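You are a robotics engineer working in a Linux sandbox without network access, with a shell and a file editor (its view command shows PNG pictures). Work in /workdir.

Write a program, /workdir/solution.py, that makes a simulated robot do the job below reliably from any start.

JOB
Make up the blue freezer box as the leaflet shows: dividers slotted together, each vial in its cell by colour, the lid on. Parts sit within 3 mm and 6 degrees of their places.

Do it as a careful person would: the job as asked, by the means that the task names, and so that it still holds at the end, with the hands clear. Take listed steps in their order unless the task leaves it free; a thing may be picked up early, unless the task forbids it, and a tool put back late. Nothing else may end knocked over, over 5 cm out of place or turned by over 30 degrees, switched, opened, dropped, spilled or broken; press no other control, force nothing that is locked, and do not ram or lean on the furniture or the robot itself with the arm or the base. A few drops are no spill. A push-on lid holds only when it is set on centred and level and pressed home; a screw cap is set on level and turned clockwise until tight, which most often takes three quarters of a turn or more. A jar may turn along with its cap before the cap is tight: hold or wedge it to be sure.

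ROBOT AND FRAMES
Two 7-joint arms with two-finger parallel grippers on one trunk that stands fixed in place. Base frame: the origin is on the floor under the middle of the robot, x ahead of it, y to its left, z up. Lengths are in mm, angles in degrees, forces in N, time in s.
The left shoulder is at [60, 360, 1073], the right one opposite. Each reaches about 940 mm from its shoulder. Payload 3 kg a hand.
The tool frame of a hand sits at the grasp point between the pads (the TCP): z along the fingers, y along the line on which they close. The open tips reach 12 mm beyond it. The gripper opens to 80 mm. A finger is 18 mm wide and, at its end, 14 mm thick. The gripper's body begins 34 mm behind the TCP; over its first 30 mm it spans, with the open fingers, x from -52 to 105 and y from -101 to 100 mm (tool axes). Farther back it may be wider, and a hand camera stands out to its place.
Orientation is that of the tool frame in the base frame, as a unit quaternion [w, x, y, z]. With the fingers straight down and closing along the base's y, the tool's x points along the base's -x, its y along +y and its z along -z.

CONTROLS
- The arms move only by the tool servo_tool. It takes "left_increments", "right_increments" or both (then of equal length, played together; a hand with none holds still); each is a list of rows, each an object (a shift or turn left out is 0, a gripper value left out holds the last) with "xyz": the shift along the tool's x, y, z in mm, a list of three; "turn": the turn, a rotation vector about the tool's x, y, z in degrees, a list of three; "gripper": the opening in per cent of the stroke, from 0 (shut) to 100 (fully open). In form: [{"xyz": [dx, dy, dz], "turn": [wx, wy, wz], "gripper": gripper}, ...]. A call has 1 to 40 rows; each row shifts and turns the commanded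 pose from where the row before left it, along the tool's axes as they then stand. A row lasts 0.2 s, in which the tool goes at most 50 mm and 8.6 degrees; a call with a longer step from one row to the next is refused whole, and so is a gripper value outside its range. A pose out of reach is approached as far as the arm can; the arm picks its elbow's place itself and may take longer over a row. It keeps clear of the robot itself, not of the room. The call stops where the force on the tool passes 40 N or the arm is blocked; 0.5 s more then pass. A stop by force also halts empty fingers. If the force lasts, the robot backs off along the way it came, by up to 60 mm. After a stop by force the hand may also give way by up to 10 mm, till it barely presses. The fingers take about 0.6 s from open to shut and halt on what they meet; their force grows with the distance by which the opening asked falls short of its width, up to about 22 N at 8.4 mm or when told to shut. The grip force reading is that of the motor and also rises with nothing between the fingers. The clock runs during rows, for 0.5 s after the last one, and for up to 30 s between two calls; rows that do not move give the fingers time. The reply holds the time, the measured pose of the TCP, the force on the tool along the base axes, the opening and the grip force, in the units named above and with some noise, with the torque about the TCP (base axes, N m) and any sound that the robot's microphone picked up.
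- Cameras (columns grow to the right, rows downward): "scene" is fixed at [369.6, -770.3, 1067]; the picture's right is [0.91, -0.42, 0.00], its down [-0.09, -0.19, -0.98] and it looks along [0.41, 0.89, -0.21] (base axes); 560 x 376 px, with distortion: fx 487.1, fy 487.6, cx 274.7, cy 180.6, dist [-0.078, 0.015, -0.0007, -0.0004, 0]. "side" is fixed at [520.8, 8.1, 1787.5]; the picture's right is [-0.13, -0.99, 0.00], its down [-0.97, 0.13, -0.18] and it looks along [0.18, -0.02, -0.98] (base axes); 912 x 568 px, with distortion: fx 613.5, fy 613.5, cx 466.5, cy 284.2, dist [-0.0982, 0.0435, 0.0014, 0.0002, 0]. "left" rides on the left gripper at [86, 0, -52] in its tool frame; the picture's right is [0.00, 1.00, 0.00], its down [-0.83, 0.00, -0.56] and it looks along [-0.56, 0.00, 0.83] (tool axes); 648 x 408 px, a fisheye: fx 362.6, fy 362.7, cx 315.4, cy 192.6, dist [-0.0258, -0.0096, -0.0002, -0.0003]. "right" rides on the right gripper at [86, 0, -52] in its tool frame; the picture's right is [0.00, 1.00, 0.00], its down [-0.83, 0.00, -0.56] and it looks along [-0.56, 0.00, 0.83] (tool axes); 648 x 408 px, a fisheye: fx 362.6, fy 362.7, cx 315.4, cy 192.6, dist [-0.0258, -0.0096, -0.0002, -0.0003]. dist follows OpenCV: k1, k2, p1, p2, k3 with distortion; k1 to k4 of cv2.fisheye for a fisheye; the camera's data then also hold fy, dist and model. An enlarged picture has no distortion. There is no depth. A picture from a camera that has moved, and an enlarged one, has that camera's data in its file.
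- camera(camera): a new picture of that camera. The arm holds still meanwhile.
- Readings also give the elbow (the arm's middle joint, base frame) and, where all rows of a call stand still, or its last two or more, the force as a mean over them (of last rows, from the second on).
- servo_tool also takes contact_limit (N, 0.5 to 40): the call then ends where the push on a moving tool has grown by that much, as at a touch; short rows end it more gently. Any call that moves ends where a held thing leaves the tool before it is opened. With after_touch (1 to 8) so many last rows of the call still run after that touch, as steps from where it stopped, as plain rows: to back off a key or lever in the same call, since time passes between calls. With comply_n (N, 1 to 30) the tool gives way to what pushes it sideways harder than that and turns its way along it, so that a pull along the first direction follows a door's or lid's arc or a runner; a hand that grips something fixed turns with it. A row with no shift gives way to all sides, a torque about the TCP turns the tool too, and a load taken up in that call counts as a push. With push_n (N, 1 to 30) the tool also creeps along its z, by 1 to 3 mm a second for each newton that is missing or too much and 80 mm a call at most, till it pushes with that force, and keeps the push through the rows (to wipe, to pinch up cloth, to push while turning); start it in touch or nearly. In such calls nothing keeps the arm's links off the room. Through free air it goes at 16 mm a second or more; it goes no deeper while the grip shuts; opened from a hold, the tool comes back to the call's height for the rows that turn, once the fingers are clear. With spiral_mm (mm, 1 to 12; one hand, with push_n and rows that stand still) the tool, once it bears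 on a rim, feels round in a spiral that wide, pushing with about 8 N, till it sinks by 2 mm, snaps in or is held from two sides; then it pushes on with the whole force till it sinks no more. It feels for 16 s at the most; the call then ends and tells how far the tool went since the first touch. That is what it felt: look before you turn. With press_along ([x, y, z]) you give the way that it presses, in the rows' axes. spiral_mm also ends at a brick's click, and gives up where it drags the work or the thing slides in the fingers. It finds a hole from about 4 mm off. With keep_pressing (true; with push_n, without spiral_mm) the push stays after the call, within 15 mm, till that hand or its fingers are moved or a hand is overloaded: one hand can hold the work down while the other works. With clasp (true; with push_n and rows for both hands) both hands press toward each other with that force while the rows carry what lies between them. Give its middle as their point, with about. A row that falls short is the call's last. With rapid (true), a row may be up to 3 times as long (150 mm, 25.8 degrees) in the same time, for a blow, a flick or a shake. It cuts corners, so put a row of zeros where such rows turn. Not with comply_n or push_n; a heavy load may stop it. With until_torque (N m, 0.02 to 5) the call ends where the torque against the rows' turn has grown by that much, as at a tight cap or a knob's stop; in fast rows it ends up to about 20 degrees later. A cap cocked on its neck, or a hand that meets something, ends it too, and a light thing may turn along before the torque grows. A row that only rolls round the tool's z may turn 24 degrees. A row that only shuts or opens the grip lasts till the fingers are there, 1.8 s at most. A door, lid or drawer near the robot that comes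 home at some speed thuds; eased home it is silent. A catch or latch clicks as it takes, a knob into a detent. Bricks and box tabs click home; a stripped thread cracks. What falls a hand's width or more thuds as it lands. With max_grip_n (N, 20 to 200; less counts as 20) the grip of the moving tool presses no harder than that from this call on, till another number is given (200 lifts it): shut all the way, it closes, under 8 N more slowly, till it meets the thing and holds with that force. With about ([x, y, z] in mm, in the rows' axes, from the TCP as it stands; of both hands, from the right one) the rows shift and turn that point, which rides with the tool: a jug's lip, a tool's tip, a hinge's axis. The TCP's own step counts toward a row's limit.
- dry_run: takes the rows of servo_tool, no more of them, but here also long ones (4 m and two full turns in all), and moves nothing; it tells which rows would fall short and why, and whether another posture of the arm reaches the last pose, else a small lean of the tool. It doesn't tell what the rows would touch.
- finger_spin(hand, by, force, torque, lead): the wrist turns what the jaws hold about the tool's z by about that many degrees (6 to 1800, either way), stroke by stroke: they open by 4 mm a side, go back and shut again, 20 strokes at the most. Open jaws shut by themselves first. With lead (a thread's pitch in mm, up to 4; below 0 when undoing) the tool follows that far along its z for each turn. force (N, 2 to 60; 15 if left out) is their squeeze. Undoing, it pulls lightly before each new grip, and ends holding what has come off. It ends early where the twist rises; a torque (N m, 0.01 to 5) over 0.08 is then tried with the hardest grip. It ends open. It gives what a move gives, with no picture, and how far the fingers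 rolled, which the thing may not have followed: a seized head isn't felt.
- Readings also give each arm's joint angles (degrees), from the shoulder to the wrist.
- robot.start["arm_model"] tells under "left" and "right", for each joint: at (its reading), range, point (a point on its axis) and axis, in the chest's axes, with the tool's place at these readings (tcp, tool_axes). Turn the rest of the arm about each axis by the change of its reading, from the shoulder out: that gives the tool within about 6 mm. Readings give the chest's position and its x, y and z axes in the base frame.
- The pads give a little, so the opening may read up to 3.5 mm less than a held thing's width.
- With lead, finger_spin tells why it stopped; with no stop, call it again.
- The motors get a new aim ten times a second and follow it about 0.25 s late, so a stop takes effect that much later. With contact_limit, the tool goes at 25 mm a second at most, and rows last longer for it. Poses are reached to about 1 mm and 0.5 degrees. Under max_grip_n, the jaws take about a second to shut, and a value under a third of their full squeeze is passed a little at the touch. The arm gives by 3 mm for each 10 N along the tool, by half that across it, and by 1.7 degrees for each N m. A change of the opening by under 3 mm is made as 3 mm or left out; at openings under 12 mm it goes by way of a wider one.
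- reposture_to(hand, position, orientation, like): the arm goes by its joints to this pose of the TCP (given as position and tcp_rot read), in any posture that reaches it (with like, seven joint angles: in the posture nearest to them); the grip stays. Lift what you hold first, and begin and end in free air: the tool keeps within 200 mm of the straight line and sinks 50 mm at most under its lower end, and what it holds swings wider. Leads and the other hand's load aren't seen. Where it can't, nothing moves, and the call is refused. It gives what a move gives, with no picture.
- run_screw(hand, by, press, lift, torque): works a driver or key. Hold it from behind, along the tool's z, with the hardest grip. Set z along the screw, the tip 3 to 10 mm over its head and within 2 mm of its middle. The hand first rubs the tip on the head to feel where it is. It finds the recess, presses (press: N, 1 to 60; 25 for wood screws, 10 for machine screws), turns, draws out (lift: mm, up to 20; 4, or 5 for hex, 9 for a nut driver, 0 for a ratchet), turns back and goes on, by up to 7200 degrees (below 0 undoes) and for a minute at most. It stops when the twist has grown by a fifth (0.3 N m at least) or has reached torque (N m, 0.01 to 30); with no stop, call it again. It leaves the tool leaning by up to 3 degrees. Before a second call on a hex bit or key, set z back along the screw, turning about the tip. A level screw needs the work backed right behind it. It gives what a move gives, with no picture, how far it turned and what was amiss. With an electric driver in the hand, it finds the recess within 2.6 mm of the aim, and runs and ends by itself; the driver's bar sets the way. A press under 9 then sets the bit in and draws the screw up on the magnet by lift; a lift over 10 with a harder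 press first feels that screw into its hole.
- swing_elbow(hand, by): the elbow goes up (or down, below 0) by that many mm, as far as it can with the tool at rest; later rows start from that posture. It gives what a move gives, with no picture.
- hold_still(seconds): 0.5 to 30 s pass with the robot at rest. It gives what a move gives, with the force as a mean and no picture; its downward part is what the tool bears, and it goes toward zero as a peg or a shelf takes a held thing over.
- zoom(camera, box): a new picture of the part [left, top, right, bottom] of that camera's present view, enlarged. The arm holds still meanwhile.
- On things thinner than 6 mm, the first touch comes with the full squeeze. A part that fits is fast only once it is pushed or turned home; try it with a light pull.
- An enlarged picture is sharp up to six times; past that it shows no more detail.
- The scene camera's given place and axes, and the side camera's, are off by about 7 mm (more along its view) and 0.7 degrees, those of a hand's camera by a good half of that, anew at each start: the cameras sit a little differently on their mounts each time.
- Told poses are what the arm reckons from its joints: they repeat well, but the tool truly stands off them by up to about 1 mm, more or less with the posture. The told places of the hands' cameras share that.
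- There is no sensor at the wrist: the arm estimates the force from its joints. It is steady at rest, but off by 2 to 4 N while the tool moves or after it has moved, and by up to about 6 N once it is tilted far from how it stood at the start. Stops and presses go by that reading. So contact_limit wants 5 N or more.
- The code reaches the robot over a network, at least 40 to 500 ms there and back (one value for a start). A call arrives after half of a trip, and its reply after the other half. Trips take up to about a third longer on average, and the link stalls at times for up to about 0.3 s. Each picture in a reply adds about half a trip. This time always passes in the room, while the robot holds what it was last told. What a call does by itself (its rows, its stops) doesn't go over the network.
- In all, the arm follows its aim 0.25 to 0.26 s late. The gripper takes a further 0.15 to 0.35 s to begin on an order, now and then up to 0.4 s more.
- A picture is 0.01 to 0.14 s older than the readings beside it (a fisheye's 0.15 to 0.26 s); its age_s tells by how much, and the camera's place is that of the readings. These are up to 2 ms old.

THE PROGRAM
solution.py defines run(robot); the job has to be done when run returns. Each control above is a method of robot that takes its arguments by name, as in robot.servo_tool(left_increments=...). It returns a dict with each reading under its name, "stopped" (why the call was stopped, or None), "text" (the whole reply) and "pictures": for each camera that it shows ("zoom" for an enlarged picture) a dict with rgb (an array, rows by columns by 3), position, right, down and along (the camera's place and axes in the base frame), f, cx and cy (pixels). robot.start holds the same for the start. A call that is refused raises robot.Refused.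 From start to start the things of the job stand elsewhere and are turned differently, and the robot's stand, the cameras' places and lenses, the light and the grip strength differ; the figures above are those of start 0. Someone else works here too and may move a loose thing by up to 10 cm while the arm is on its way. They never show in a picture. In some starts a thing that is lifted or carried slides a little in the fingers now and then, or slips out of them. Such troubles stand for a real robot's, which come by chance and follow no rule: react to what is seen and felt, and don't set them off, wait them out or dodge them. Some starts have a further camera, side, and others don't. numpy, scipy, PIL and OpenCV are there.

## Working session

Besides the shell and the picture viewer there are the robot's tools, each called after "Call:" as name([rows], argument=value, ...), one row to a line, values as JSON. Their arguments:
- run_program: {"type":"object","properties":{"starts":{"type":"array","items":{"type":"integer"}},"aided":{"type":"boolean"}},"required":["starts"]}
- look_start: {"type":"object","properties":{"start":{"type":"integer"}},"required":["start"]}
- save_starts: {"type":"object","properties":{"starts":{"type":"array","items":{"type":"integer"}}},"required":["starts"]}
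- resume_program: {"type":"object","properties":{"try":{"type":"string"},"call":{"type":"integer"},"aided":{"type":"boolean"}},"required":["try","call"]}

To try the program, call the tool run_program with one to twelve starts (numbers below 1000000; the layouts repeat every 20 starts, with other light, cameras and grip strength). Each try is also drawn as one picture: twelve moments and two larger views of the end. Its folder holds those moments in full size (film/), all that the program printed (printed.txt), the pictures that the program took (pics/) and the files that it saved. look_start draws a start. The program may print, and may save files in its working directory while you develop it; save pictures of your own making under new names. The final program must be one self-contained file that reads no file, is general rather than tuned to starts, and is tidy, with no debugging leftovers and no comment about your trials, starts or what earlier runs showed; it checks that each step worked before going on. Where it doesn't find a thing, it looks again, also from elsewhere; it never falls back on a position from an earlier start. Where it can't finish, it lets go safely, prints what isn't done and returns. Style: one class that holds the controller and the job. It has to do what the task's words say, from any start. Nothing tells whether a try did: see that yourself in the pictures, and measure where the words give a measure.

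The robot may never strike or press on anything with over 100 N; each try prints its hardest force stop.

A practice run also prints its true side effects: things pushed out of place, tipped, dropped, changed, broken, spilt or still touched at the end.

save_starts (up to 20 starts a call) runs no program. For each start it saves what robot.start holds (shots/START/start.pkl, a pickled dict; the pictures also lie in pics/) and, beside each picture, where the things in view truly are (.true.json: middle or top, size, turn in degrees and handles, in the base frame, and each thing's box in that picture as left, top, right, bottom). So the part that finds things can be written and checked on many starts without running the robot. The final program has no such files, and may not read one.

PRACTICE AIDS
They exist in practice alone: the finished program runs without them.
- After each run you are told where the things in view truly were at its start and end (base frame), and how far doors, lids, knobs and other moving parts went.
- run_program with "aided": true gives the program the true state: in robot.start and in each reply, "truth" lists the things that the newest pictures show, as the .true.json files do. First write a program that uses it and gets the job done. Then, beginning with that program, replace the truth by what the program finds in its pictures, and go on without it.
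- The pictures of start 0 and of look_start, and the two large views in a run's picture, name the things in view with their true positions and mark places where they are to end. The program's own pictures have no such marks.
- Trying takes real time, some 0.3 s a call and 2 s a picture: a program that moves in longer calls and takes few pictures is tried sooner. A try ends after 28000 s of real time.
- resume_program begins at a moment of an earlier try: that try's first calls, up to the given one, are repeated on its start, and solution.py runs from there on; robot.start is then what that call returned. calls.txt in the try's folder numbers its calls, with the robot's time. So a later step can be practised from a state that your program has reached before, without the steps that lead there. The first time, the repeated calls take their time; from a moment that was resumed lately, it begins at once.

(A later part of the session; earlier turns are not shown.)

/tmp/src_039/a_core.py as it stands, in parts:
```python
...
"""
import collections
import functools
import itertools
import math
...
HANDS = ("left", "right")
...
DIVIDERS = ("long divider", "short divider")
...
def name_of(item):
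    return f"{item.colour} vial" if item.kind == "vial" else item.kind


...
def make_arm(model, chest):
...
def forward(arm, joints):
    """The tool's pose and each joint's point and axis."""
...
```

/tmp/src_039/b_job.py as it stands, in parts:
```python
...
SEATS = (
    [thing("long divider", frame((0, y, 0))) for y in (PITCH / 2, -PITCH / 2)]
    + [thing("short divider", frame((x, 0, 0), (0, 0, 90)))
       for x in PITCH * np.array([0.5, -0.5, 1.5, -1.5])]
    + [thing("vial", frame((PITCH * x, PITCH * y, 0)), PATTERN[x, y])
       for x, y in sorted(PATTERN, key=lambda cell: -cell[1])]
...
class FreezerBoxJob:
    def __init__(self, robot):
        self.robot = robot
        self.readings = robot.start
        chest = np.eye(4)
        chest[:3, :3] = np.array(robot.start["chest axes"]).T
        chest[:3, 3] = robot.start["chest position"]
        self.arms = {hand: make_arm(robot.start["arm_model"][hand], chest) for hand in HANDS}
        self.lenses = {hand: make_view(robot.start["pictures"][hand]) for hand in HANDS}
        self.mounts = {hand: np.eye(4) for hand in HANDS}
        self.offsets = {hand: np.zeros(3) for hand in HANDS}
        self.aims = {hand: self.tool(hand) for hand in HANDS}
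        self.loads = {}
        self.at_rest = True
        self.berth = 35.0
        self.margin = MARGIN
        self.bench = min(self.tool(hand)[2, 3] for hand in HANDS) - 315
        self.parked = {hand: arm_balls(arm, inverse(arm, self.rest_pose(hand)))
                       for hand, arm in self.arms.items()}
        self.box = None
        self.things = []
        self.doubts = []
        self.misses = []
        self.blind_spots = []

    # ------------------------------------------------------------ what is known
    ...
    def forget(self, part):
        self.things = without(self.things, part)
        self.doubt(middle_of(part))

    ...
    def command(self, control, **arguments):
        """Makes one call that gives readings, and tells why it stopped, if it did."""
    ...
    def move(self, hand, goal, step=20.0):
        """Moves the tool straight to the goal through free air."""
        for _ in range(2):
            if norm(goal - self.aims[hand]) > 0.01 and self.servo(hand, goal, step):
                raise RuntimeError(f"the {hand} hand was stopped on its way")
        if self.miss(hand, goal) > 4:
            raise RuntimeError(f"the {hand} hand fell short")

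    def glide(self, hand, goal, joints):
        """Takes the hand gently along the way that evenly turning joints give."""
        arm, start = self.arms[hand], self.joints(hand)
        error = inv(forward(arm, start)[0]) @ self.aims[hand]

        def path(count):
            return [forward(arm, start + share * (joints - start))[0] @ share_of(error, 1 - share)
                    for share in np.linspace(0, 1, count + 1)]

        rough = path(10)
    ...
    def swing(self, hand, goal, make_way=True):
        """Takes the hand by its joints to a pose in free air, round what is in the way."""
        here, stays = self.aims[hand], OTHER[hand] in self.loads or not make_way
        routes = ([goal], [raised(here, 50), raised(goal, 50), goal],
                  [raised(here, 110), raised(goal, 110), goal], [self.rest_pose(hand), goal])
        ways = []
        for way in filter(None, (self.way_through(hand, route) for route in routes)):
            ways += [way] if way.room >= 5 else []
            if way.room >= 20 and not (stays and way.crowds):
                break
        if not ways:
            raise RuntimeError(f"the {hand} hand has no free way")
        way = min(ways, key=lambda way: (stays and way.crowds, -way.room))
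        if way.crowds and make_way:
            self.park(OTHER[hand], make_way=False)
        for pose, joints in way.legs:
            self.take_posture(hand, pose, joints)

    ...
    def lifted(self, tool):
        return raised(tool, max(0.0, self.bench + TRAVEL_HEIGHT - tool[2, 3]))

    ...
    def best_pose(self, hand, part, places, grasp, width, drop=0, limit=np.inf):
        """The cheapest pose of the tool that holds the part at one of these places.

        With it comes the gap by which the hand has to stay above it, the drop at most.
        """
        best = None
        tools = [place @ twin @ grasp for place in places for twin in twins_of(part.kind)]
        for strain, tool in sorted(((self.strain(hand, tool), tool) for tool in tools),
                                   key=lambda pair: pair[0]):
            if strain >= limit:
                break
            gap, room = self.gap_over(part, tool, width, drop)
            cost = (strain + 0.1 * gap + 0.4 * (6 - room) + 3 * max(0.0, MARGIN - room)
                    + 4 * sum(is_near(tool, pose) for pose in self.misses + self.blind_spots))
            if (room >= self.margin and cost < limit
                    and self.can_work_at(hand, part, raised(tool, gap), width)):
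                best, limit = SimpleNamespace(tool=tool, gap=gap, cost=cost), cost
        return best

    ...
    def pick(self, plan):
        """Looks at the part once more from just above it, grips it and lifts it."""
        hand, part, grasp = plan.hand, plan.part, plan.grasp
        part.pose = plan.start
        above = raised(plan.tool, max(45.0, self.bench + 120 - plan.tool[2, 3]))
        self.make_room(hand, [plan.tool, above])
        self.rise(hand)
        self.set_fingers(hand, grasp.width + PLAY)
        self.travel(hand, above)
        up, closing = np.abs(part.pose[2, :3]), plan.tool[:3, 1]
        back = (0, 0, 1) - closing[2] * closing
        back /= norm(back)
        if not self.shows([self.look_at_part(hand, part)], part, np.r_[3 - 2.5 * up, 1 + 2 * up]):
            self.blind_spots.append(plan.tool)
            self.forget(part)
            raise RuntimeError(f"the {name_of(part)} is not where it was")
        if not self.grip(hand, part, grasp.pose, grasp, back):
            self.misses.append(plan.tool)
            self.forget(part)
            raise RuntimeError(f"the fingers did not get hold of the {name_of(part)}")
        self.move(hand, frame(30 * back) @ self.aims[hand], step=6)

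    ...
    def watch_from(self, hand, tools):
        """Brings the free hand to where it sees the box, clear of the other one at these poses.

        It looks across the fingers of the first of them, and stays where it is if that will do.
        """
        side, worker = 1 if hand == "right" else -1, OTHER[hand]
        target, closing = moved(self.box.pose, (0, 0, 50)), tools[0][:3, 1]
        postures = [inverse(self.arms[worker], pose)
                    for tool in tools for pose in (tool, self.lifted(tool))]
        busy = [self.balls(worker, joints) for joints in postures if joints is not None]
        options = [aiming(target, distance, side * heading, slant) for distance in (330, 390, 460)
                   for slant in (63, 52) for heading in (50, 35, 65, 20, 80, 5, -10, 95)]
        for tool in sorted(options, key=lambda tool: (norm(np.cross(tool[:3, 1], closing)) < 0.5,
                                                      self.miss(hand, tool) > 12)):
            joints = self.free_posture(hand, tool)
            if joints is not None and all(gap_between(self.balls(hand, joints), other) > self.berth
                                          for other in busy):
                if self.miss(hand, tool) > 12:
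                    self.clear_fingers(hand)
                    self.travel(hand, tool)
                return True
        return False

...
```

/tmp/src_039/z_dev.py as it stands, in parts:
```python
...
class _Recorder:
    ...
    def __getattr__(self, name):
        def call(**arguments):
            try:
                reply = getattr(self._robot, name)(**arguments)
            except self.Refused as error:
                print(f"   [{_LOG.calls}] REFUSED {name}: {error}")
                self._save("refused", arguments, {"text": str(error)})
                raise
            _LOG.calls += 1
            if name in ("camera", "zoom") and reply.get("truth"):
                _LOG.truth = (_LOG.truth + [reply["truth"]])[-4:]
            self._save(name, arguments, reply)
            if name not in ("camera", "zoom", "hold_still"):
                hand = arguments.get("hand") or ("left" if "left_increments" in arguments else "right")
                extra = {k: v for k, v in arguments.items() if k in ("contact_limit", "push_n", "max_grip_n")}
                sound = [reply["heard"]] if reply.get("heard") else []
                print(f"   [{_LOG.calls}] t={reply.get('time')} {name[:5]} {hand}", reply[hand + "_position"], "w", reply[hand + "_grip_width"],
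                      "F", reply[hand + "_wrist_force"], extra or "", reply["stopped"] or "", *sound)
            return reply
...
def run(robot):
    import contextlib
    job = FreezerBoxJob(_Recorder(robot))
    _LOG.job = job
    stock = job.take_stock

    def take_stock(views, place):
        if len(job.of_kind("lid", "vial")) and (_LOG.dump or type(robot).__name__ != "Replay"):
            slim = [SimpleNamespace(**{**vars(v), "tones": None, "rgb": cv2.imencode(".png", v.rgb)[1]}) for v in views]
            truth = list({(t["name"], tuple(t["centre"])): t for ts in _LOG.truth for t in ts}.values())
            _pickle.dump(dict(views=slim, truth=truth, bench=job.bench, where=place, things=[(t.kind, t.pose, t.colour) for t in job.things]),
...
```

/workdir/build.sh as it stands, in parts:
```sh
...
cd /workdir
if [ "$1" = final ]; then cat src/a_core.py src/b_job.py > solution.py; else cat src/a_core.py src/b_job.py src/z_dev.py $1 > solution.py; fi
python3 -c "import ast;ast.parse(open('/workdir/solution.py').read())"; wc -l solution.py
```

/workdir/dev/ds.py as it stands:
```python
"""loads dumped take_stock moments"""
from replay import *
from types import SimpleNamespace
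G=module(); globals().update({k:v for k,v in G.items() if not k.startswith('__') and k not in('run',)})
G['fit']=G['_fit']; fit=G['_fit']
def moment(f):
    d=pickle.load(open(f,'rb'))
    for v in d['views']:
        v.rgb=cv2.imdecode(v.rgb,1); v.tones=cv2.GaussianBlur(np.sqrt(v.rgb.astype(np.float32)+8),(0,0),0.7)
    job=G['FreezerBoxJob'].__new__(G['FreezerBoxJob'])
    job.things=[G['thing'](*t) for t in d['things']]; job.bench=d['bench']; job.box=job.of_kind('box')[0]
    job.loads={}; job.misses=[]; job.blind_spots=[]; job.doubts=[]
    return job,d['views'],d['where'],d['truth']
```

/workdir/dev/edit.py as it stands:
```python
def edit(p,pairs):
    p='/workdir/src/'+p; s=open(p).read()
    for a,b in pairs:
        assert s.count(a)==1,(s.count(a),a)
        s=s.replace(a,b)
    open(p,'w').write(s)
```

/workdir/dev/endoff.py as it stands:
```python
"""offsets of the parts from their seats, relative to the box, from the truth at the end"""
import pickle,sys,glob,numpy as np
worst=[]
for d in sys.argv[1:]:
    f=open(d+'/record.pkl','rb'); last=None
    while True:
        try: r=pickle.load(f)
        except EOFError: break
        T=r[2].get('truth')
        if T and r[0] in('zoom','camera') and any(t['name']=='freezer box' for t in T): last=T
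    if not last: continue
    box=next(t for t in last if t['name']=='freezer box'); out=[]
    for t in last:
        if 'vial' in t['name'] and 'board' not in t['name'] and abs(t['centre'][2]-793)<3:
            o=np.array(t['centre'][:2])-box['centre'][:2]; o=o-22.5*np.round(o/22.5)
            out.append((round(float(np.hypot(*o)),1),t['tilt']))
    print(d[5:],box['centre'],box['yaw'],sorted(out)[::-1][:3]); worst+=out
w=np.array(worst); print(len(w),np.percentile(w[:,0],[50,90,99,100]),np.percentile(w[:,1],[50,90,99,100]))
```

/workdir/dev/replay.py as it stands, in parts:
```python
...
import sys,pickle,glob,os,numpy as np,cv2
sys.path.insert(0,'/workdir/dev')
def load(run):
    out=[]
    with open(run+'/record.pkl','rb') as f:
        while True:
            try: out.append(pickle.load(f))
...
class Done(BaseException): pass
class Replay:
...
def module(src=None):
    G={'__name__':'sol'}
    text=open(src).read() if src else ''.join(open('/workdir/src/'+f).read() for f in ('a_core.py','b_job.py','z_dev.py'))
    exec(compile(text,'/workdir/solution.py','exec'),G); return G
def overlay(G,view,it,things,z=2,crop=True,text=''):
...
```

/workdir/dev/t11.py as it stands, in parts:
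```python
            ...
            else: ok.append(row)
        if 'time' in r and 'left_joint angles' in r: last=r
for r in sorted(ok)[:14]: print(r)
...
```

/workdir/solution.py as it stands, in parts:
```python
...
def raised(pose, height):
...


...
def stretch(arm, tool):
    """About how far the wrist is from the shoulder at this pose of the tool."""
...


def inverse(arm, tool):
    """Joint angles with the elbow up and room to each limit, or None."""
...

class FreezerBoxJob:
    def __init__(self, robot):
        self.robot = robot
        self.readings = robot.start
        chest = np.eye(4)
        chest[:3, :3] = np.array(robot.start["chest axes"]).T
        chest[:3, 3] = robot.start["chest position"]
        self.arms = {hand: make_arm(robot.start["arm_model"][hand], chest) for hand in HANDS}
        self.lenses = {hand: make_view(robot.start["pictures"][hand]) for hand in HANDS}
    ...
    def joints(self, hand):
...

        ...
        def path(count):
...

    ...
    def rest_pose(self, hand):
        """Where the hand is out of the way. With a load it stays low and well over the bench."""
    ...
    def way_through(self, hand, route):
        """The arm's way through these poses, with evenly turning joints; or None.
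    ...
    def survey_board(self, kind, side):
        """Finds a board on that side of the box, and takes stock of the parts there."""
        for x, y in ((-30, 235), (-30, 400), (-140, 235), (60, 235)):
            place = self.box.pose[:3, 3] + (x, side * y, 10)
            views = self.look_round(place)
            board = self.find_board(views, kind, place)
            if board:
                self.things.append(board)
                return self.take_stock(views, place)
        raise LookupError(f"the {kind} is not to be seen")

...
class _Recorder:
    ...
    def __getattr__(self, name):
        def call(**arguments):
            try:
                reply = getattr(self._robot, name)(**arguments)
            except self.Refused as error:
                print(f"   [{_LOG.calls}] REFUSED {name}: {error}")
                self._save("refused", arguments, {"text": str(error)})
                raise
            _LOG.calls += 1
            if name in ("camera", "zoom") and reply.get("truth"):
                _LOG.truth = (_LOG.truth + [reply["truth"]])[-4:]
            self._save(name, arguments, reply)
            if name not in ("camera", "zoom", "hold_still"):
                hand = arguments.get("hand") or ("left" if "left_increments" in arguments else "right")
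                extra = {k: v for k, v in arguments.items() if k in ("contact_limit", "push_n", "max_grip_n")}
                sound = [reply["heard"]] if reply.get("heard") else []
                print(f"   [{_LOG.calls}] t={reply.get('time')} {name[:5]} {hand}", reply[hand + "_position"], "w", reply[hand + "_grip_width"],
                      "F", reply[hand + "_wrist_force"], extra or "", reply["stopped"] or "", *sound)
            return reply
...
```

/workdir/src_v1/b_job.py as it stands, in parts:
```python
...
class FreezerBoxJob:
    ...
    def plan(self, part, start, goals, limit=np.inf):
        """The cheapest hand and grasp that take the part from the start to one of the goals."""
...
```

```bash
cd /workdir && grep -n -v "^   \[" runs/039_start503/log.txt | head -14; n=$(grep -n "no free way" runs/039_start503/log.txt | head -1 | cut -d: -f1); sed -n "$((n-45)),$((n+6))p" runs/039_start503/log.txt | cut -c1-150
```

```text
198:INJECT short divider
199:Trying again: the short divider slipped from the fingers.
299:INJECT short divider
300:Trying again: the short divider slipped from the fingers.
420:Trying again: the fingers did not get hold of the short divider.
482:Trying again: the short divider is not where it was.
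642:Trying again: the left hand fell short.
643:Trying again: the right hand has no free way.
644:Trying again: the right hand has no free way.
645:Trying again: the right hand has no free way.
646:Trying again: the right hand has no free way.
647:Trying again: the right hand has no free way.
648:Trying again: the right hand has no free way.
649:Trying again: the right hand has no free way.
   [359] t=588.5 servo right [818.0, -95.5, 829.2] w 63.2 F [2.4, -2.8, 1.5] {'contact_limit': 10} 
   [360] t=589.5 servo right [817.6, -94.6, 826.3] w 63.2 F [3.3, -2.6, 1.6] {'contact_limit': 10} 
   [361] t=591.3 servo right [818.4, -94.8, 812.5] w 63.2 F [2.7, -2.7, 0.5] {'contact_limit': 10} 
   [362] t=592.3 servo right [818.3, -94.9, 808.9] w 63.2 F [3.0, -2.9, 1.4] {'contact_limit': 10} 
   [363] t=593.4 servo right [818.4, -95.1, 808.1] w 75.1 F [2.6, -2.7, 1.3]  
   [364] t=595.0 servo right [818.1, -95.1, 858.3] w 75.1 F [3.3, -1.6, -0.7]  
   [367] fit follow_box  box n=2 q=0.75 at [817.87 -50.16 763.43] yaw -89.8 lean 0.0 d [0.75 0.37 0.26] [-0.01  0.    0.14]
   [367] fit look_at_box  box n=1 q=0.87 at [818.31 -49.01 762.94] yaw -89.9 lean 0.0 d [-0.41  0.82 -0.23] [-0.02 -0.02  0.07]
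   [367] fit look_at_box  box n=1 q=0.86 at [818.36 -49.04 762.9 ] yaw -89.8 lean 0.0 d [-1.13  0.5  -0.53] [-0.01 -0.01  0.01]
   [367] fit look_at_box  box n=1 q=0.82 at [817.83 -50.17 763.79] yaw -89.9 lean 0.0 d [0.76 0.32 0.62] [0.   0.   0.07]
   [367] fit look_at_box  box n=1 q=0.82 at [817.83 -50.17 763.8 ] yaw -89.8 lean 0.0 d [ 0.01 -0.04  0.37] [ 0.    0.   -0.01]
   [367] fit set_in  short divider n=2 q=0.78 at [818.07 -83.81 763.27] yaw 0.2 lean 0.1 d [ 0.03  0.14 -0.16] [-0.07 -0.06 -0.03]
   [368] t=603.6 servo left [693.6, 96.1, 957.9] w 74.8 F [-0.2, 0.5, -1.0]  
   [369] t=606.9 repos left [745.6, 222.4, 930.5] w 74.8 F [-0.4, -0.3, -0.5]  
   [370] t=608.3 servo left [745.6, 222.0, 861.0] w 74.8 F [-1.0, -0.3, -0.4]  
   [372] fit pick  short divider n=1 q=0.56 at [733.39 218.14 749.98] yaw -74.7 lean 63.3 d [ 1.03 -0.03 -1.45] [-0.04  0.14 -0.13]
   [373] t=611.1 servo left [745.7, 220.9, 788.9] w 74.8 F [0.0, 0.1, -0.8]  
   [374] t=613.7 servo left [746.1, 221.1, 765.6] w 74.8 F [-1.0, 0.4, -1.2] {'contact_limit': 6} 
   [375] t=615.1 servo left [746.1, 221.1, 765.8] w 63.6 F [-1.3, 0.3, -1.4]  
   [376] t=616.7 servo left [746.3, 222.0, 795.6] w 63.6 F [-1.2, -0.2, -1.6]  
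   [377] t=621.0 servo right [818.0, -95.2, 930.8] w 75.1 F [1.9, -2.0, 0.6]  
   [378] t=624.3 repos right [429.5, -413.9, 1071.1] w 75.1 F [3.8, -1.1, -1.2]  
   [379] t=626.3 servo right [429.8, -413.8, 1070.9] w 11.9 F [4.0, -1.6, -0.6]  
   [380] t=627.9 servo left [745.9, 221.8, 880.5] w 63.6 F [-0.4, 0.5, -0.8]  
   [381] t=634.5 servo left [703.3, -2.4, 914.9] w 63.6 F [-0.2, 1.6, -1.0]  
   [382] t=639.8 repos right [670.1, -90.9, 1069.3] w 11.9 F [2.7, -1.9, -0.4]  
   [383] t=641.2 servo right [685.3, -63.0, 1017.4] w 11.9 F [2.0, -2.6, 0.6]  
   [386] fit measure_load  short divider n=2 q=0.68 at [716.41  -1.54 903.32] yaw 172.5 lean 55.5 d [-0.74  0.2   3.77] [-1.13 -0.13  0.35]
   [387] t=643.8 servo right [692.4, -50.0, 990.3] w 11.9 F [2.5, -2.5, 0.2]  
   [390] fit measure_load  short divider n=2 q=0.83 at [716.06  -0.47 902.5 ] yaw 172.9 lean 55.5 d [ 0.8  -0.43 -0.77] [-0.53 -0.24  0.11]
   [391] t=646.4 servo right [700.1, -32.1, 959.2] w 11.9 F [2.6, -1.5, 0.1]  
   [392] t=648.6 servo right [704.2, -22.2, 942.8] w 11.9 F [1.8, -2.2, -0.2] {'contact_limit': 10} 
   [393] t=650.5 servo right [704.6, -22.7, 942.6] w 1.7 F [2.4, -3.3, -0.2]  
   [394] t=651.9 servo left [703.1, -1.6, 914.9] w 74.5 F [0.0, 0.1, -0.5]  
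   [395] t=653.3 servo left [694.4, 24.1, 926.0] w 74.5 F [0.6, -0.5, -0.7]  
   [396] t=654.7 servo left [674.9, 85.3, 954.2] w 74.5 F [0.7, 0.7, -1.2]  
   [397] t=658.9 repos left [429.5, 413.0, 1071.0] w 74.5 F [0.0, -0.4, -1.6]  
   [398] t=666.2 servo right [794.8, -15.4, 881.5] w 1.7 F [1.1, -0.6, 0.6]  
   [399] t=667.0 servo right [794.7, -15.6, 868.7] w 1.7 F [1.8, -0.2, -0.2]  
   [400] t=668.3 servo left [429.8, 413.2, 1070.8] w 79.9 F [-0.5, -0.5, -2.0]  
   [400] REFUSED reposture_to: it found no way there; nothing moved
   [401] t=673.0 servo left [652.9, 153.9, 995.3] w 79.9 F [-1.1, 0.2, -0.6]  
   [402] t=673.8 servo left [652.9, 154.0, 995.2] w 79.9 F [-1.2, 0.2, -0.6]  
   [403] t=674.6 servo left [652.9, 154.0, 995.2] w 79.9 F [-0.9, 0.1, -0.4]  
Trying again: the left hand fell short.
Trying again: the right hand has no free way.
Trying again: the right hand has no free way.
Trying again: the right hand has no free way.
Trying again: the right hand has no free way.
Trying again: the right hand has no free way.
Trying again: the right hand has no free way.
Trying again: the right hand has no free way.
```

View /workdir/runs/039_start503/film.png

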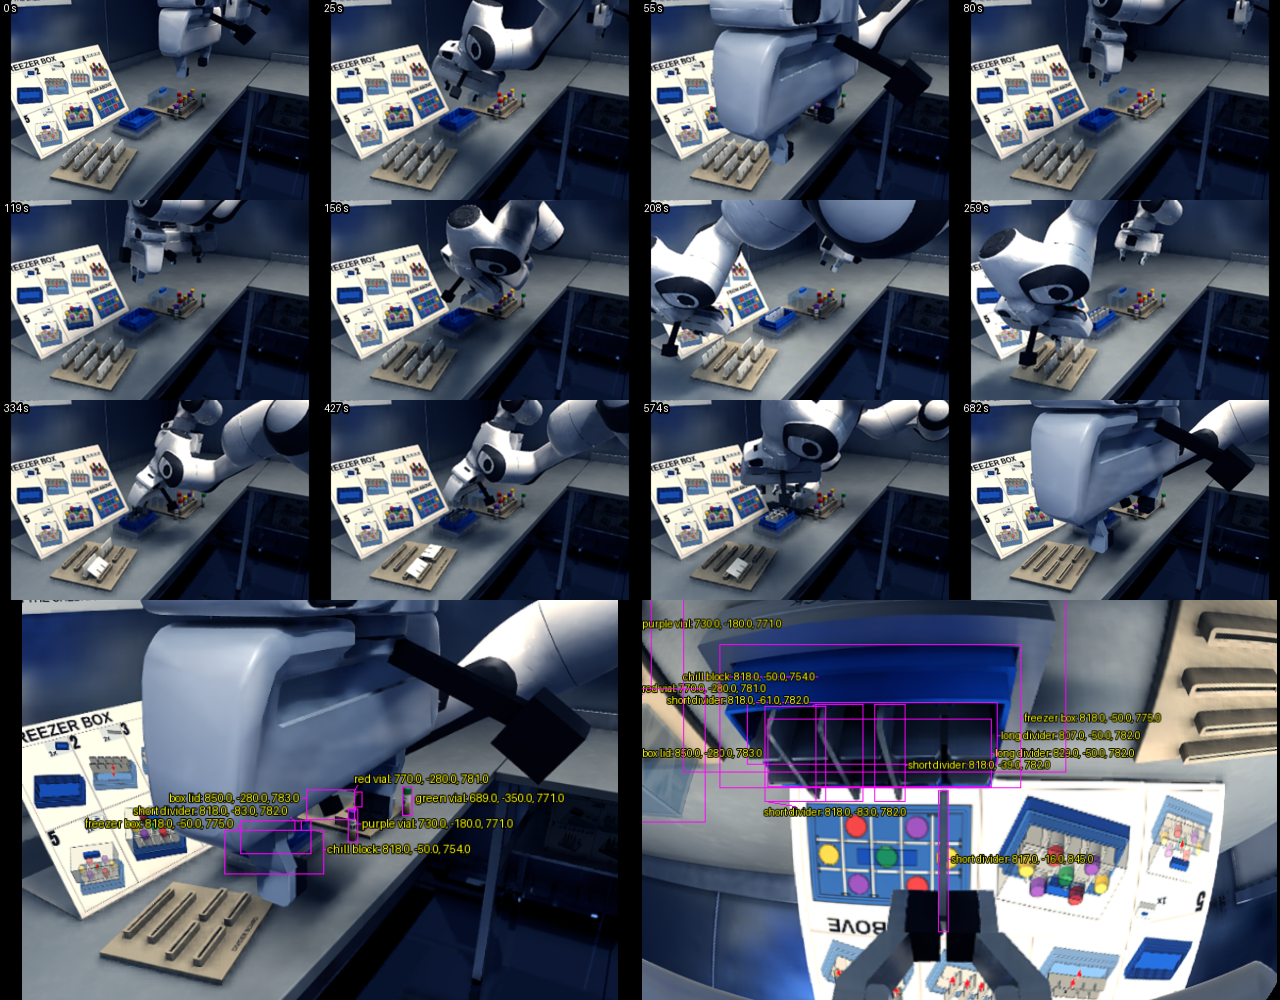

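```bash
cd /workdir && cat > dev/t76.py <<'E'
import sys,io,contextlib,traceback,numpy as np,pickle
sys.path.insert(0,'/workdir/dev')
from replay import *
run='runs/039_start503'
G=module(run+'/solution.py'); J=G['FreezerBoxJob']; sw=J.swing; globals().update({k:v for k,v in G.items() if k not in('__name__','run','load')})
state=[]
def swing(self,hand,goal,make_way=True):
    try: return sw(self,hand,goal,make_way)
    except RuntimeError as e:
        if 'no free' in str(e):
            state.append((self,hand,goal,traceback.format_stack()[-6:-1])); raise Done()
        raise
J.swing=swing
R=Replay(run)
with contextlib.redirect_stdout(io.StringIO()):
    try: G['run'](R)
    except Done: pass
job,hand,goal,st=state[0]
print(''.join(s.split('\n')[0][-40:]+'\n' for s in st))
d={k:v for k,v in vars(job).items() if k not in('robot','take_stock')}
pickle.dump(d,open('/tmp/job503.pkl','wb'))
here=job.aims[hand]; print(here,goal,job.joints(hand),inverse(job.arms[hand],here),inverse(job.arms[hand],goal),stretch(job.arms[hand],goal))
for route in ([goal], [raised(here, 50), raised(goal, 50), goal],[raised(here, 110), raised(goal, 110), goal], [job.rest_pose(hand), goal]):
    w=job.way_through(hand,route); print(w and (w.room,w.crowds))
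for r in R.rec[400:405]: print(r[0],{k:(v if k!='left_increments' else len(v)) for k,v in r[1].items()},r[2]['text'][:400] if r[0]=='refused' else r[2]['text'][:300].replace('\n',' | '),r[2].get('left_joint angles'))
E
timeout 550 python3 dev/t76.py
```

```text
dir/solution.py", line 2041, in assemble
kdir/solution.py", line 2027, in attempt
kdir/solution.py", line 2014, in advance
rkdir/solution.py", line 1945, in set_in
rkdir/solution.py", line 1183, in travel

[[ -0.87  -0.     0.5  795.24]
 [ -0.     1.     0.   -16.5 ]
 [ -0.5    0.    -0.87 868.82]
 [  0.     0.     0.     1.  ]] [[ -0.87  -0.     0.5  795.24]
 [ -0.     1.     0.   -16.5 ]
 [ -0.5    0.    -0.87 880.86]
 [  0.     0.     0.     1.  ]] [ 60.8  65.2 -47.3  77.4  46.6  29.4   7.4] [ 27.79  51.46  -3.16  79.18 -25.72  24.29  47.4 ] [ 27.76  50.19  -3.    79.59 -25.28  25.11  46.79] 642.1191335054582
(np.float64(-5.736491236754485), np.False_)
(np.float64(-6.053986856273863), np.False_)
(np.float64(4.877982996704963), np.False_)
(np.float64(-28.43292448932175), np.False_)
servo_tool {'left_increments': 2} time: 668.3 | left_position: [429.8, 413.2, 1070.8] | left_tcp_rot: [-0.001, 0.001, 1.0, 0.002] | left_wrist_force: [-0.5, -0.5, -2.0] | left_mean force: [-0.49, -0.45, -2.05] | left_torque: [0.15, -0.07, -0.05] | left_grip_width: 79.9 | left_gripper_force: 0.0 | left_joint angles: [-8.2, -30.9, 0.1, 149.1, -0.2, 6 [-8.2, -30.9, 0.1, 149.1, -0.2, 61.9, -8.1]
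refused {'hand': 'left', 'orientation': [0.2253895812947737, 0.4093409319074939, 0.8778344613234527, -0.1051008878261016], 'position': [658.9711105031585, 138.58291508050854, 986.1137510645024], 'like': [18.777452675936885, 13.172200636886233, 1.342804684598543, 122.09755511548023, 36.270143636582866, 23.458835186110683, -60.834355061284725]} it found no way there; nothing moved None
servo_tool {'left_increments': 20} time: 673.0 | left_position: [652.9, 153.9, 995.3] | left_tcp_rot: [0.213, 0.396, 0.887, -0.108] | left_wrist_force: [-1.1, 0.2, -0.6] | left_torque: [0.25, 0.12, 0.32] | left_grip_width: 79.9 | left_gripper_force: 0.1 | left_joint angles: [13.0, 10.9, 5.7, 123.5, 32.5, 25.5, -56.7] | left_elbow: [195.0, 320.0, 136 [13.0, 10.9, 5.7, 123.5, 32.5, 25.5, -56.7]
servo_tool {'left_increments': 1} time: 673.8 | left_position: [652.9, 154.0, 995.2] | left_tcp_rot: [0.213, 0.395, 0.887, -0.108] | left_wrist_force: [-1.2, 0.2, -0.6] | left_torque: [0.26, 0.12, 0.32] | left_grip_width: 79.9 | left_gripper_force: 0.1 | left_joint angles: [13.0, 10.9, 5.7, 123.5, 32.5, 25.5, -56.8] | left_elbow: [195.0, 320.0, 136 [13.0, 10.9, 5.7, 123.5, 32.5, 25.5, -56.8]
servo_tool {'left_increments': 1} time: 674.6 | left_position: [652.9, 154.0, 995.2] | left_tcp_rot: [0.213, 0.395, 0.887, -0.108] | left_wrist_force: [-0.9, 0.1, -0.4] | left_torque: [0.27, 0.14, 0.32] | left_grip_width: 79.9 | left_gripper_force: 0.0 | left_joint angles: [13.0, 10.9, 5.7, 123.5, 32.5, 25.5, -56.8] | left_elbow: [195.0, 320.0, 136 [13.0, 10.9, 5.7, 123.5, 32.5, 25.5, -56.8]
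```

```bash
cd /workdir && cat > dev/t77.py <<'E'
import sys,glob,numpy as np
sys.path.insert(0,'/workdir/dev')
from replay import load
G={'__name__':'s'}
exec(open('/workdir/src/a_core.py').read(),G); globals().update({k:v for k,v in G.items() if k!='__name__'})
for run in sorted(sum((glob.glob(p) for p in sys.argv[1:]),[])):
    rec=load(run); st=rec[0][2]
    chest=np.eye(4); chest[:3,:3]=np.array(st['chest axes']).T; chest[:3,3]=st['chest position']
    arms={h:make_arm(st['arm_model'][h],chest) for h in HANDS}; out=[]; n=0; tot=0
    for name,a,r in rec[1:]:
        if name=='refused': continue
        n+=1
        if name!='servo_tool': continue
        h='left' if 'left_increments' in a else 'right'
        if len(a[h+'_increments'])<10 or 'contact_limit' in a: continue
        j=np.array(r[h+'_joint angles']); tool,pts,_=forward(arms[h],j); nom=inverse(arms[h],tool); tot+=1
        if nom is None: out.append(f'{n}{h[0]}:none'); continue
        d=forward(arms[h],nom)[1][3]-pts[3]
        if norm(d)>90: out.append(f'{n}{h[0]}:{norm(d):.0f}/{d[2]:.0f}')
    print(run[5:],tot,' '.join(out))
E
python3 dev/t77.py 'runs/039*' 'runs/035*' 'runs/034*' | cut -c1-220; grep -rl swing_elbow runs/*/calls.txt | head -3
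```

```text
034_start341 15 
034_start343 20 87l:109/31 364l:157/63 399l:93/34
034_start344 13 
034_start346 23 650r:109/15 762l:96/17
034_start348 16 173l:93/28 236l:110/26 595l:177/89
034_start349 21 150l:165/57 151l:164/58
034_start351 19 309l:262/140 532r:200/118
034_start352 22 175l:168/51 799r:92/27
034_start354 18 268l:90/17 493r:97/26
034_start356 14 
034_start357 1 
034_start358 24 277l:152/48 313l:107/38 316l:104/36 317l:92/18 318l:96/18 320l:100/33
035_start362 15 
035_start363 18 87l:111/33 194l:150/56 319l:107/40 320l:107/42
035_start365 16 
035_start366 15 
035_start367 15 
035_start370 14 
035_start371 15 
035_start373 14 
035_start376 14 
035_start377 16 
035_start378 15 
035_start379 14 
039_start503 9 381l:301/200 398r:134/52
039_start505 19 
039_start510 20 347l:115/30
039_start512 14 
039_start514 20 171l:141/41 189r:183/82 466l:139/38 582r:92/24
039_start515 20 449l:252/121
039_start516 19 
039_start518 18 213l:96/22 353l:215/101
```

```bash
cd /workdir && python3 - <<'E'
import sys; sys.path.insert(0,'dev')
from edit import edit
edit('b_job.py',[('''            raise RuntimeError(f"the {hand} hand was stopped on its way")
        self.move(hand, goal)

    def take_posture''','''            raise RuntimeError(f"the {hand} hand was stopped on its way")
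        self.move(hand, goal)
        self.restore_elbow(hand, joints)

    def restore_elbow(self, hand, joints):
        """Swings the elbow back up to the planned posture, from which rows let it stray."""
        planned, actual = (forward(self.arms[hand], angles)[1][3]
                           for angles in (joints, self.joints(hand)))
        if norm(planned - actual) > 70 and planned[2] > actual[2] + 10:
            with contextlib.suppress(self.robot.Refused):
                self.command("swing_elbow", hand=hand, by=float(planned[2] - actual[2]))

    def take_posture'''),
('''        if not ways:
            raise RuntimeError''','''        if not ways:
            if here[2, 3] < self.bench + 350:
                self.move(hand, raised(here, 60))
            raise RuntimeError'''),
('''                    for tool in tools for pose in (tool, self.lifted(tool))]
        busy =''','''                    for tool in tools for pose in (tool, self.lifted(tool))]
        postures += [self.joints(worker)] if worker in self.loads else []
        busy =''')])
edit('a_core.py',[('import collections\n','import collections\nimport contextlib\n')])
E
tail -9 runs/039_start503/calls.txt; cp /tmp/job503.pkl dev/job503.pkl
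cat > dev/resume503.py <<'E'


def _main(job):
    state = _pickle.load(open("/workdir/dev/job503.pkl", "rb"))
    vars(job).update(state)
    job.readings = job.robot.hold_still(seconds=0.5)
    for h in HANDS:
        print("AT", h, job.tool(h)[:3, 3], job.aims[h][:3, 3], job.joints(h))
    job.survey = lambda: None
    inner = job.restore_elbow

    def restore(hand, joints):
        before, tool = job.joints(hand), job.tool(hand)
        inner(hand, joints)
        if norm(before - job.joints(hand)) > 0:
            print("ELBOW", before, "->", job.joints(hand), "planned", joints, "tool moved", (job.tool(hand) - tool)[:3, 3], job.readings["text"][:200])

    job.restore_elbow = restore
    seats = job.open_seats
    job.open_seats = lambda: [s for s in seats() if s.kind in DIVIDERS or s is SEATS[6]]
    job.run()
E
sed -i 's/^    job = FreezerBoxJob(_Recorder(robot))/    job = _make(_Recorder(robot))/' src/z_dev.py && cat >> src/z_dev.py <<'E'


def _make(robot):
    return FreezerBoxJob(robot)
E
cat >> dev/resume503.py <<'E'


def _make(robot):
    job = FreezerBoxJob.__new__(FreezerBoxJob)
    job.robot = robot
    return job
E
./build.sh dev/resume503.py
```

```text
396 654.7 s servo_tool
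397 658.9 s reposture_to
398 666.2 s servo_tool
399 667.0 s servo_tool
400 668.3 s servo_tool
401 673.0 s servo_tool
402 673.8 s servo_tool
403 674.6 s servo_tool
404 681.7 s reposture_to
2208 solution.py
```

Call:
resume_program(try="039_start503", call=403, aided=true)

```text
start 503: the program ran to its end; ended at 755 s after 65 calls; force stops 0; side effects: none; picture: runs/040_start503/film.png
truly, at the start (base frame, mm): long divider middle [815.0, 204.0, 770.0], turned -74.0 degrees; long divider middle [852.0, 214.0, 770.0], turned -74.0 degrees; short divider middle [724.0, 224.0, 770.0], turned -74.0 degrees; short divider middle [748.0, 138.0, 770.0], turned -74.0 degrees; short divider middle [762.0, 235.0, 770.0], turned -74.0 degrees; short divider middle [787.0, 149.0, 770.0], turned -74.0 degrees; red vial middle [732.0, -220.0, 781.0], turned -90.0 degrees; yellow vial middle [732.0, -260.0, 781.0], turned -90.0 degrees; purple vial middle [732.0, -300.0, 781.0], turned -90.0 degrees; green vial middle [689.0, -350.0, 771.0], turned 121.0 degrees; purple vial middle [730.0, -180.0, 771.0], turned -129.0 degrees; red vial middle [770.0, -280.0, 781.0], turned -90.0 degrees; yellow vial middle [752.0, -374.0, 771.0], turned 96.0 degrees; box lid middle [850.0, -280.0, 783.0], turned -90.0 degrees; vial board middle [798.0, -280.0, 755.0], turned -90.0 degrees; divider board middle [784.0, 195.0, 751.0], turned -74.0 degrees
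truly, at the end (base frame, mm): long divider middle [829.0, -50.0, 782.0], turned -90.0 degrees; long divider middle [807.0, -50.0, 782.0], turned -90.0 degrees; short divider middle [818.0, -16.0, 782.0], turned 1.0 degrees; short divider middle [818.0, -61.0, 782.0], turned 0.0 degrees; short divider middle [818.0, -39.0, 782.0], turned 0.0 degrees; short divider middle [818.0, -83.0, 782.0], turned -180.0 degrees; red vial middle [732.0, -220.0, 781.0], turned -90.0 degrees; yellow vial middle [732.0, -260.0, 781.0], turned -90.0 degrees; purple vial middle [732.0, -300.0, 781.0], turned -90.0 degrees; green vial middle [689.0, -350.0, 771.0], turned 121.0 degrees; purple vial middle [730.0, -180.0, 771.0], turned -129.0 degrees; red vial middle [841.0, -28.0, 793.0], turned -66.0 degrees; yellow vial middle [752.0, -374.0, 771.0], turned 96.0 degrees; box lid middle [850.0, -280.0, 783.0], turned -90.0 degrees
36.1  11.9] -> [ 44.8  44.  -24.2  80.6   3.5  31.6  28.1] planned [ 27.61  41.46  -1.87  79.99 -21.52  33.12  41.75] tool moved [-0.1  0.2  0.4] time: 681.7
left_position: [652.4, 153.1, 995.4]
left_tcp_rot: [0.217, 0.394, 0.887, -0.107]
left_wrist_force: [-0.6, 0.0, -0.4]
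left_torque: [0.13, 0.12, 0.18]
left_grip_width: 79.9
left_gripper_forc
The freezer box is made up.
real 902 cpu 10 sim 755.4
```

```bash
cd /workdir && grep -v "fit \(look_at\|follow\)" runs/040_start503/log.txt | grep -v "^left_\|^right_" | cut -c1-200 | head -28; python3 - <<'E'
import sys; sys.path.insert(0,'dev')
from replay import load
for n,a,r in load('runs/040_start503'):
    if n=='swing_elbow': print(a, r['text'][-420:], r['stopped'])
E
```

```text
AT left [652.38 154.03 995.63] [652.98 154.53 995.43] [ 13.   10.8   5.9 123.9  32.9  24.7 -57. ]
AT right [794.52 -16.43 868.57] [795.24 -16.5  868.82] [ 60.8  65.2 -47.3  77.4  46.6  29.4   7.4]
   [2] t=677.3 servo right [794.8, -15.7, 929.7] w 1.7 F [2.2, -0.8, -1.3]  
Trying again: the right hand has no free way.
   [3] t=680.2 servo right [794.9, -16.5, 978.9] w 1.7 F [3.2, -1.6, -0.7]  
   [4] t=681.7 swing right [794.8, -16.3, 979.3] w 1.7 F [2.9, -1.5, 0.2]  
ELBOW [ 61.   53.3 -48.   79.   34.3  36.1  11.9] -> [ 44.8  44.  -24.2  80.6   3.5  31.6  28.1] planned [ 27.61  41.46  -1.87  79.99 -21.52  33.12  41.75] tool moved [-0.1  0.2  0.4] time: 681.7
   [5] t=683.1 servo right [794.4, -15.5, 931.6] w 1.7 F [2.2, -1.4, -0.4]  
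   [6] t=684.5 servo right [794.8, -15.8, 881.8] w 1.7 F [1.6, -2.6, 0.6]  
   [7] t=685.3 servo right [794.2, -15.4, 868.9] w 1.7 F [2.6, -1.7, 0.5]  
   [8] t=686.5 repos left [618.8, 186.3, 1017.8] w 79.9 F [0.5, 0.2, -0.7]  
   [11] fit measure_load  short divider n=2 q=0.83 at [815.81 -15.19 826.93] yaw 0.1 lean 0.2 d [-1.36  1.32 -0.59] [-0.   -0.11 -0.  ]
   [12] t=690.0 servo right [795.4, -15.8, 854.6] w 1.7 F [0.5, -0.7, 1.0] {'contact_limit': 12} 
   [15] fit measure_load  short divider n=2 q=0.92 at [816.72 -15.12 812.01] yaw 0.1 lean 0.2 d [ 0.33 -0.13 -0.52] [-0.    0.44 -0.  ]
   [16] t=693.4 servo right [795.3, -15.6, 852.3] w 1.7 F [1.2, -1.7, 0.2] {'contact_limit': 10} 
   [17] t=694.3 servo right [795.8, -16.7, 849.8] w 1.7 F [2.1, -1.5, 0.7] {'contact_limit': 10} 
   [18] t=695.3 servo right [795.7, -16.2, 847.3] w 1.7 F [1.8, -1.7, -0.1] {'contact_limit': 10} 
   [19] t=696.5 servo right [796.3, -16.0, 842.0] w 1.7 F [1.7, -1.2, 0.3] {'contact_limit': 10} 
   [20] t=697.5 servo right [795.5, -16.4, 839.7] w 1.7 F [2.3, -1.5, 0.6] {'contact_limit': 10} 
   [21] t=698.5 servo right [796.6, -16.9, 836.9] w 1.7 F [2.1, -1.8, 1.3] {'contact_limit': 10} 
   [22] t=700.1 servo right [796.2, -15.9, 825.2] w 1.7 F [2.3, -1.6, 1.4] {'contact_limit': 10} 
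   [23] t=701.1 servo right [795.7, -16.2, 820.9] w 1.7 F [2.2, -2.3, 0.9] {'contact_limit': 10} 
   [24] t=702.5 servo right [795.7, -16.3, 820.9] w 12.9 F [2.3, -2.2, 0.8]  
   [25] t=704.1 servo right [794.9, -16.1, 870.2] w 12.9 F [2.1, -0.9, -0.7]  
   [28] fit set_in  short divider n=2 q=0.88 at [817.08 -15.82 762.85] yaw 0.4 lean 0.7 d [-0.35  0.12 -0.04] [-0.67  0.16  0.46]
   [29] t=708.4 servo right [795.2, -16.5, 931.6] w 12.9 F [2.1, -2.1, -0.6]  
   [30] t=709.5 servo right [795.3, -16.4, 931.6] w 26.9 F [2.0, -2.3, -0.6]  
   [31] t=711.5 repos right [769.6, -279.4, 931.4] w 26.9 F [2.7, -0.5, -0.4]  
{'hand': 'right', 'by': 37.62828846718776} .0, 1368.0]
right_position: [794.8, -16.3, 979.3]
right_tcp_rot: [0.258, -0.002, 0.966, 0.001]
right_wrist_force: [2.9, -1.5, 0.2]
right_torque: [0.11, 0.39, -0.01]
right_grip_width: 1.7
right_gripper_force: 25.8
right_joint angles: [44.8, 44.0, -24.2, 80.6, 3.5, 31.6, 28.1]
right_elbow: [278.0, -191.1, 1247.8]
chest position: [-0.1, -0.3, 1073.0]
chest axes: [[1.0, 0.0, 0.0], [0.0, 1.0, 0.0001], [0.0, -0.0001, 1.0]] None
```

```bash
cd /workdir && python3 - <<'E'
import sys; sys.path.insert(0,'dev')
from edit import edit
edit('b_job.py',[('''        planned, actual = (forward(self.arms[hand], angles)[1][3]
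                           for angles in (joints, self.joints(hand)))
        if norm(planned - actual) > 70 and planned[2] > actual[2] + 10:
            with contextlib.suppress(self.robot.Refused):
                self.command("swing_elbow", hand=hand, by=float(planned[2] - actual[2]))
''','''        arm = self.arms[hand]
        way = forward(arm, joints)[1][3] - forward(arm, self.joints(hand))[1][3]
        if norm(way) > 70 and way[2] > 10:
            with contextlib.suppress(self.robot.Refused):
                self.command("swing_elbow", hand=hand, by=float(min(norm(way), way[2] + 40)))
''')])
E
sed -i 's/ or s is SEATS\[6\]//; s/, job.readings\["text"\]\[:200\])/)/' dev/resume503.py; ./build.sh dev/resume503.py
```

```text
2208 solution.py
```

Call:
resume_program(try="039_start503", call=403, aided=true)

```text
start 503: the program ran to its end; ended at 712 s after 31 calls; force stops 0; side effects: none; picture: runs/041_start503/film.png
truly, at the start (base frame, mm): long divider middle [815.0, 204.0, 770.0], turned -74.0 degrees; long divider middle [852.0, 214.0, 770.0], turned -74.0 degrees; short divider middle [724.0, 224.0, 770.0], turned -74.0 degrees; short divider middle [748.0, 138.0, 770.0], turned -74.0 degrees; short divider middle [762.0, 235.0, 770.0], turned -74.0 degrees; short divider middle [787.0, 149.0, 770.0], turned -74.0 degrees; red vial middle [732.0, -220.0, 781.0], turned -90.0 degrees; yellow vial middle [732.0, -260.0, 781.0], turned -90.0 degrees; purple vial middle [732.0, -300.0, 781.0], turned -90.0 degrees; green vial middle [689.0, -350.0, 771.0], turned 121.0 degrees; purple vial middle [730.0, -180.0, 771.0], turned -129.0 degrees; red vial middle [770.0, -280.0, 781.0], turned -90.0 degrees; yellow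 vial middle [752.0, -374.0, 771.0], turned 96.0 degrees; box lid middle [850.0, -280.0, 783.0], turned -90.0 degrees; vial board middle [798.0, -280.0, 755.0], turned -90.0 degrees; divider board middle [784.0, 195.0, 751.0], turned -74.0 degrees
truly, at the end (base frame, mm): long divider middle [829.0, -50.0, 782.0], turned -90.0 degrees; long divider middle [807.0, -50.0, 782.0], turned -90.0 degrees; short divider middle [818.0, -16.0, 782.0], turned 1.0 degrees; short divider middle [818.0, -61.0, 782.0], turned 0.0 degrees; short divider middle [818.0, -39.0, 782.0], turned 0.0 degrees; short divider middle [818.0, -83.0, 782.0], turned -180.0 degrees; red vial middle [732.0, -220.0, 781.0], turned -90.0 degrees; yellow vial middle [732.0, -260.0, 781.0], turned -90.0 degrees; purple vial middle [732.0, -300.0, 781.0], turned -90.0 degrees; green vial middle [689.0, -350.0, 771.0], turned 121.0 degrees; purple vial middle [730.0, -180.0, 771.0], turned -129.0 degrees; red vial middle [770.0, -280.0, 781.0], turned -90.0 degrees; yellow vial middle [752.0, -374.0, 771.0], turned 96.0 degrees; box lid middle [850.0, -280.0, 783.0], turned -90.0 degrees
3.9  32.9  24.7 -57. ]
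AT right [794.52 -16.43 868.57] [795.24 -16.5  868.82] [ 60.8  65.2 -47.3  77.4  46.6  29.4   7.4]
Trying again: the right hand has no free way.
ELBOW [ 61.   53.2 -47.8  79.1  34.1  35.8  11.8] -> [ 43.9  43.7 -23.   80.6   2.1  31.6  28.9] planned [ 27.61  41.46  -1.87  79.99 -21.52  33.12  41.75] tool moved [0.3 0.  0.8]
The freezer box is made up.
real 58 cpu 3 sim 711.6
```

```bash
cd /workdir && grep -h "Trying again" runs/03[0-9]*/log.txt | sed 's/red \|green \|yellow \|purple //; s/left \|right //' | sort | uniq -c | sort -rn | cut -c1-150; grep -l "no free way\|no place\|fell short\|stopped on" runs/03*/log.txt | tr '\n' ' '; grep -c REFUSED runs/03[4-9]*/log.txt | grep -v ":0" | tr '\n' ' '; python3 dev/endoff.py runs/039* 2>&1 | cut -c1-200
```

```text
     66 Trying again: the short divider slipped from the fingers.
     38 Trying again: the vial slipped from the fingers.
     33 Trying again: the box is not where it was.
     30 Trying again: the hand has no free way.
     23 Trying again: the long divider slipped from the fingers.
     15 Trying again: the lid slipped from the fingers.
     14 Trying again: the fingers did not get hold of the short divider.
     12 Trying again: the fingers did not get hold of the long divider.
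      8 Trying again: the long divider does not show in the fingers.
      7 Trying again: the lid is not where it was.
      5 Trying again: the short divider is not where it was.
      3 Trying again: the vial is not where it was.
      3 Trying again: the long divider sticks above its seat.
      3 Trying again: the hand fell short.
      2 Trying again: the long divider is not where it was.
      1 Trying again: there is no way to get at the short divider.
      1 Trying again: there is no way to get at the long divider.
      1 Trying again: the fingers did not get hold of the vial.
runs/032_start309/log.txt runs/036_start381/log.txt runs/037_start381/log.txt runs/037_start386/log.txt runs/039_start503/log.txt runs/034_start341/log.txt:1 runs/034_start349/log.txt:1 runs/039_start503/log.txt:1 runs/039_start505/log.txt:1 runs/039_start515/log.txt:1 runs/039_start516/log.txt:1 039_start503 [818.0, -50.0, 775.0] -90.0 []
039_start505 [669.0, 100.0, 775.0] -90.0 [(2.8, 0), (1.6, 0), (1.6, 0)]
039_start510 [821.0, 155.0, 775.0] -92.0 [(2.2, 0), (2.1, 0), (1.0, 0)]
039_start512 [769.0, 151.0, 775.0] -90.0 [(2.0, 0), (1.0, 0), (0.7, 0)]
039_start514 [719.0, 1.0, 775.0] -90.0 [(2.0, 0), (1.0, 0), (0.7, 0)]
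039_start515 [669.0, 51.0, 775.0] -90.0 [(3.2, 0), (3.2, 0), (1.6, 0)]
039_start516 [618.0, 51.0, 775.0] -90.0 [(2.2, 0), (1.6, 0), (1.4, 0)]
039_start518 [818.0, 51.0, 775.0] -90.0 [(2.2, 0), (1.4, 0), (1.0, 0)]
49 [0.7 2.2 3.2 3.2] [0. 0. 0. 0.]
```

```bash
cd /workdir && python3 - <<'E'
import sys; sys.path.insert(0,'dev')
from edit import edit
edit('b_job.py',[('by=float(min(norm(way), way[2] + 40)))','by=float(way[2]))'),
('        self.blind_spots = []\n','        self.shunned = []\n'),
('self.misses + self.blind_spots))','self.misses + self.shunned))'),
('''        """Looks at the part once more from just above it, grips it and lifts it."""
        hand, part, grasp = plan.hand, plan.part, plan.grasp
''','''        """Looks at the part once more from just above it, grips it and lifts it.

        Later plans shun a pose from which the hand did not get to see the part.
        """
        hand, part, grasp = plan.hand, plan.part, plan.grasp
        self.shunned.append(plan.tool)
'''),
('''            self.blind_spots.append(plan.tool)
            self.forget(part)
            raise RuntimeError(f"the {name_of(part)} is not where it was")
''','''            self.forget(part)
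            raise RuntimeError(f"the {name_of(part)} is not where it was")
        self.shunned.pop()
''')])
E
sed -i 's/job.blind_spots/job.shunned/' dev/ds.py; grep -n "blind" src/*.py; awk 'length>100' src/a_core.py src/b_job.py; sed -i 's/if name not in ("camera", "zoom", "hold_still"):/if name not in ("camera", "zoom", "hold_still"):/' src/z_dev.py; ./build.sh dev/inject.py; diff /tmp/src_039/b_job.py src/b_job.py
```

```text
2226 solution.py
57c57
<         self.blind_spots = []
---
>         self.shunned = []
192a193,201
>         self.restore_elbow(hand, joints)
> 
>     def restore_elbow(self, hand, joints):
>         """Swings the elbow back up to the planned posture, from which rows let it stray."""
>         arm = self.arms[hand]
>         way = forward(arm, joints)[1][3] - forward(arm, self.joints(hand))[1][3]
>         if norm(way) > 70 and way[2] > 10:
>             with contextlib.suppress(self.robot.Refused):
>                 self.command("swing_elbow", hand=hand, by=float(way[2]))
292a302,303
>             if here[2, 3] < self.bench + 350:
>                 self.move(hand, raised(here, 60))
717c728
<                     + 4 * sum(is_near(tool, pose) for pose in self.misses + self.blind_spots))
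---
>                     + 4 * sum(is_near(tool, pose) for pose in self.misses + self.shunned))
896c907,910
<         """Looks at the part once more from just above it, grips it and lifts it."""
---
>         """Looks at the part once more from just above it, grips it and lifts it.
> 
>         Later plans shun a pose from which the hand did not get to see the part.
>         """
897a912
>         self.shunned.append(plan.tool)
908d922
<             self.blind_spots.append(plan.tool)
910a925
>         self.shunned.pop()
991a1007
>         postures += [self.joints(worker)] if worker in self.loads else []
```

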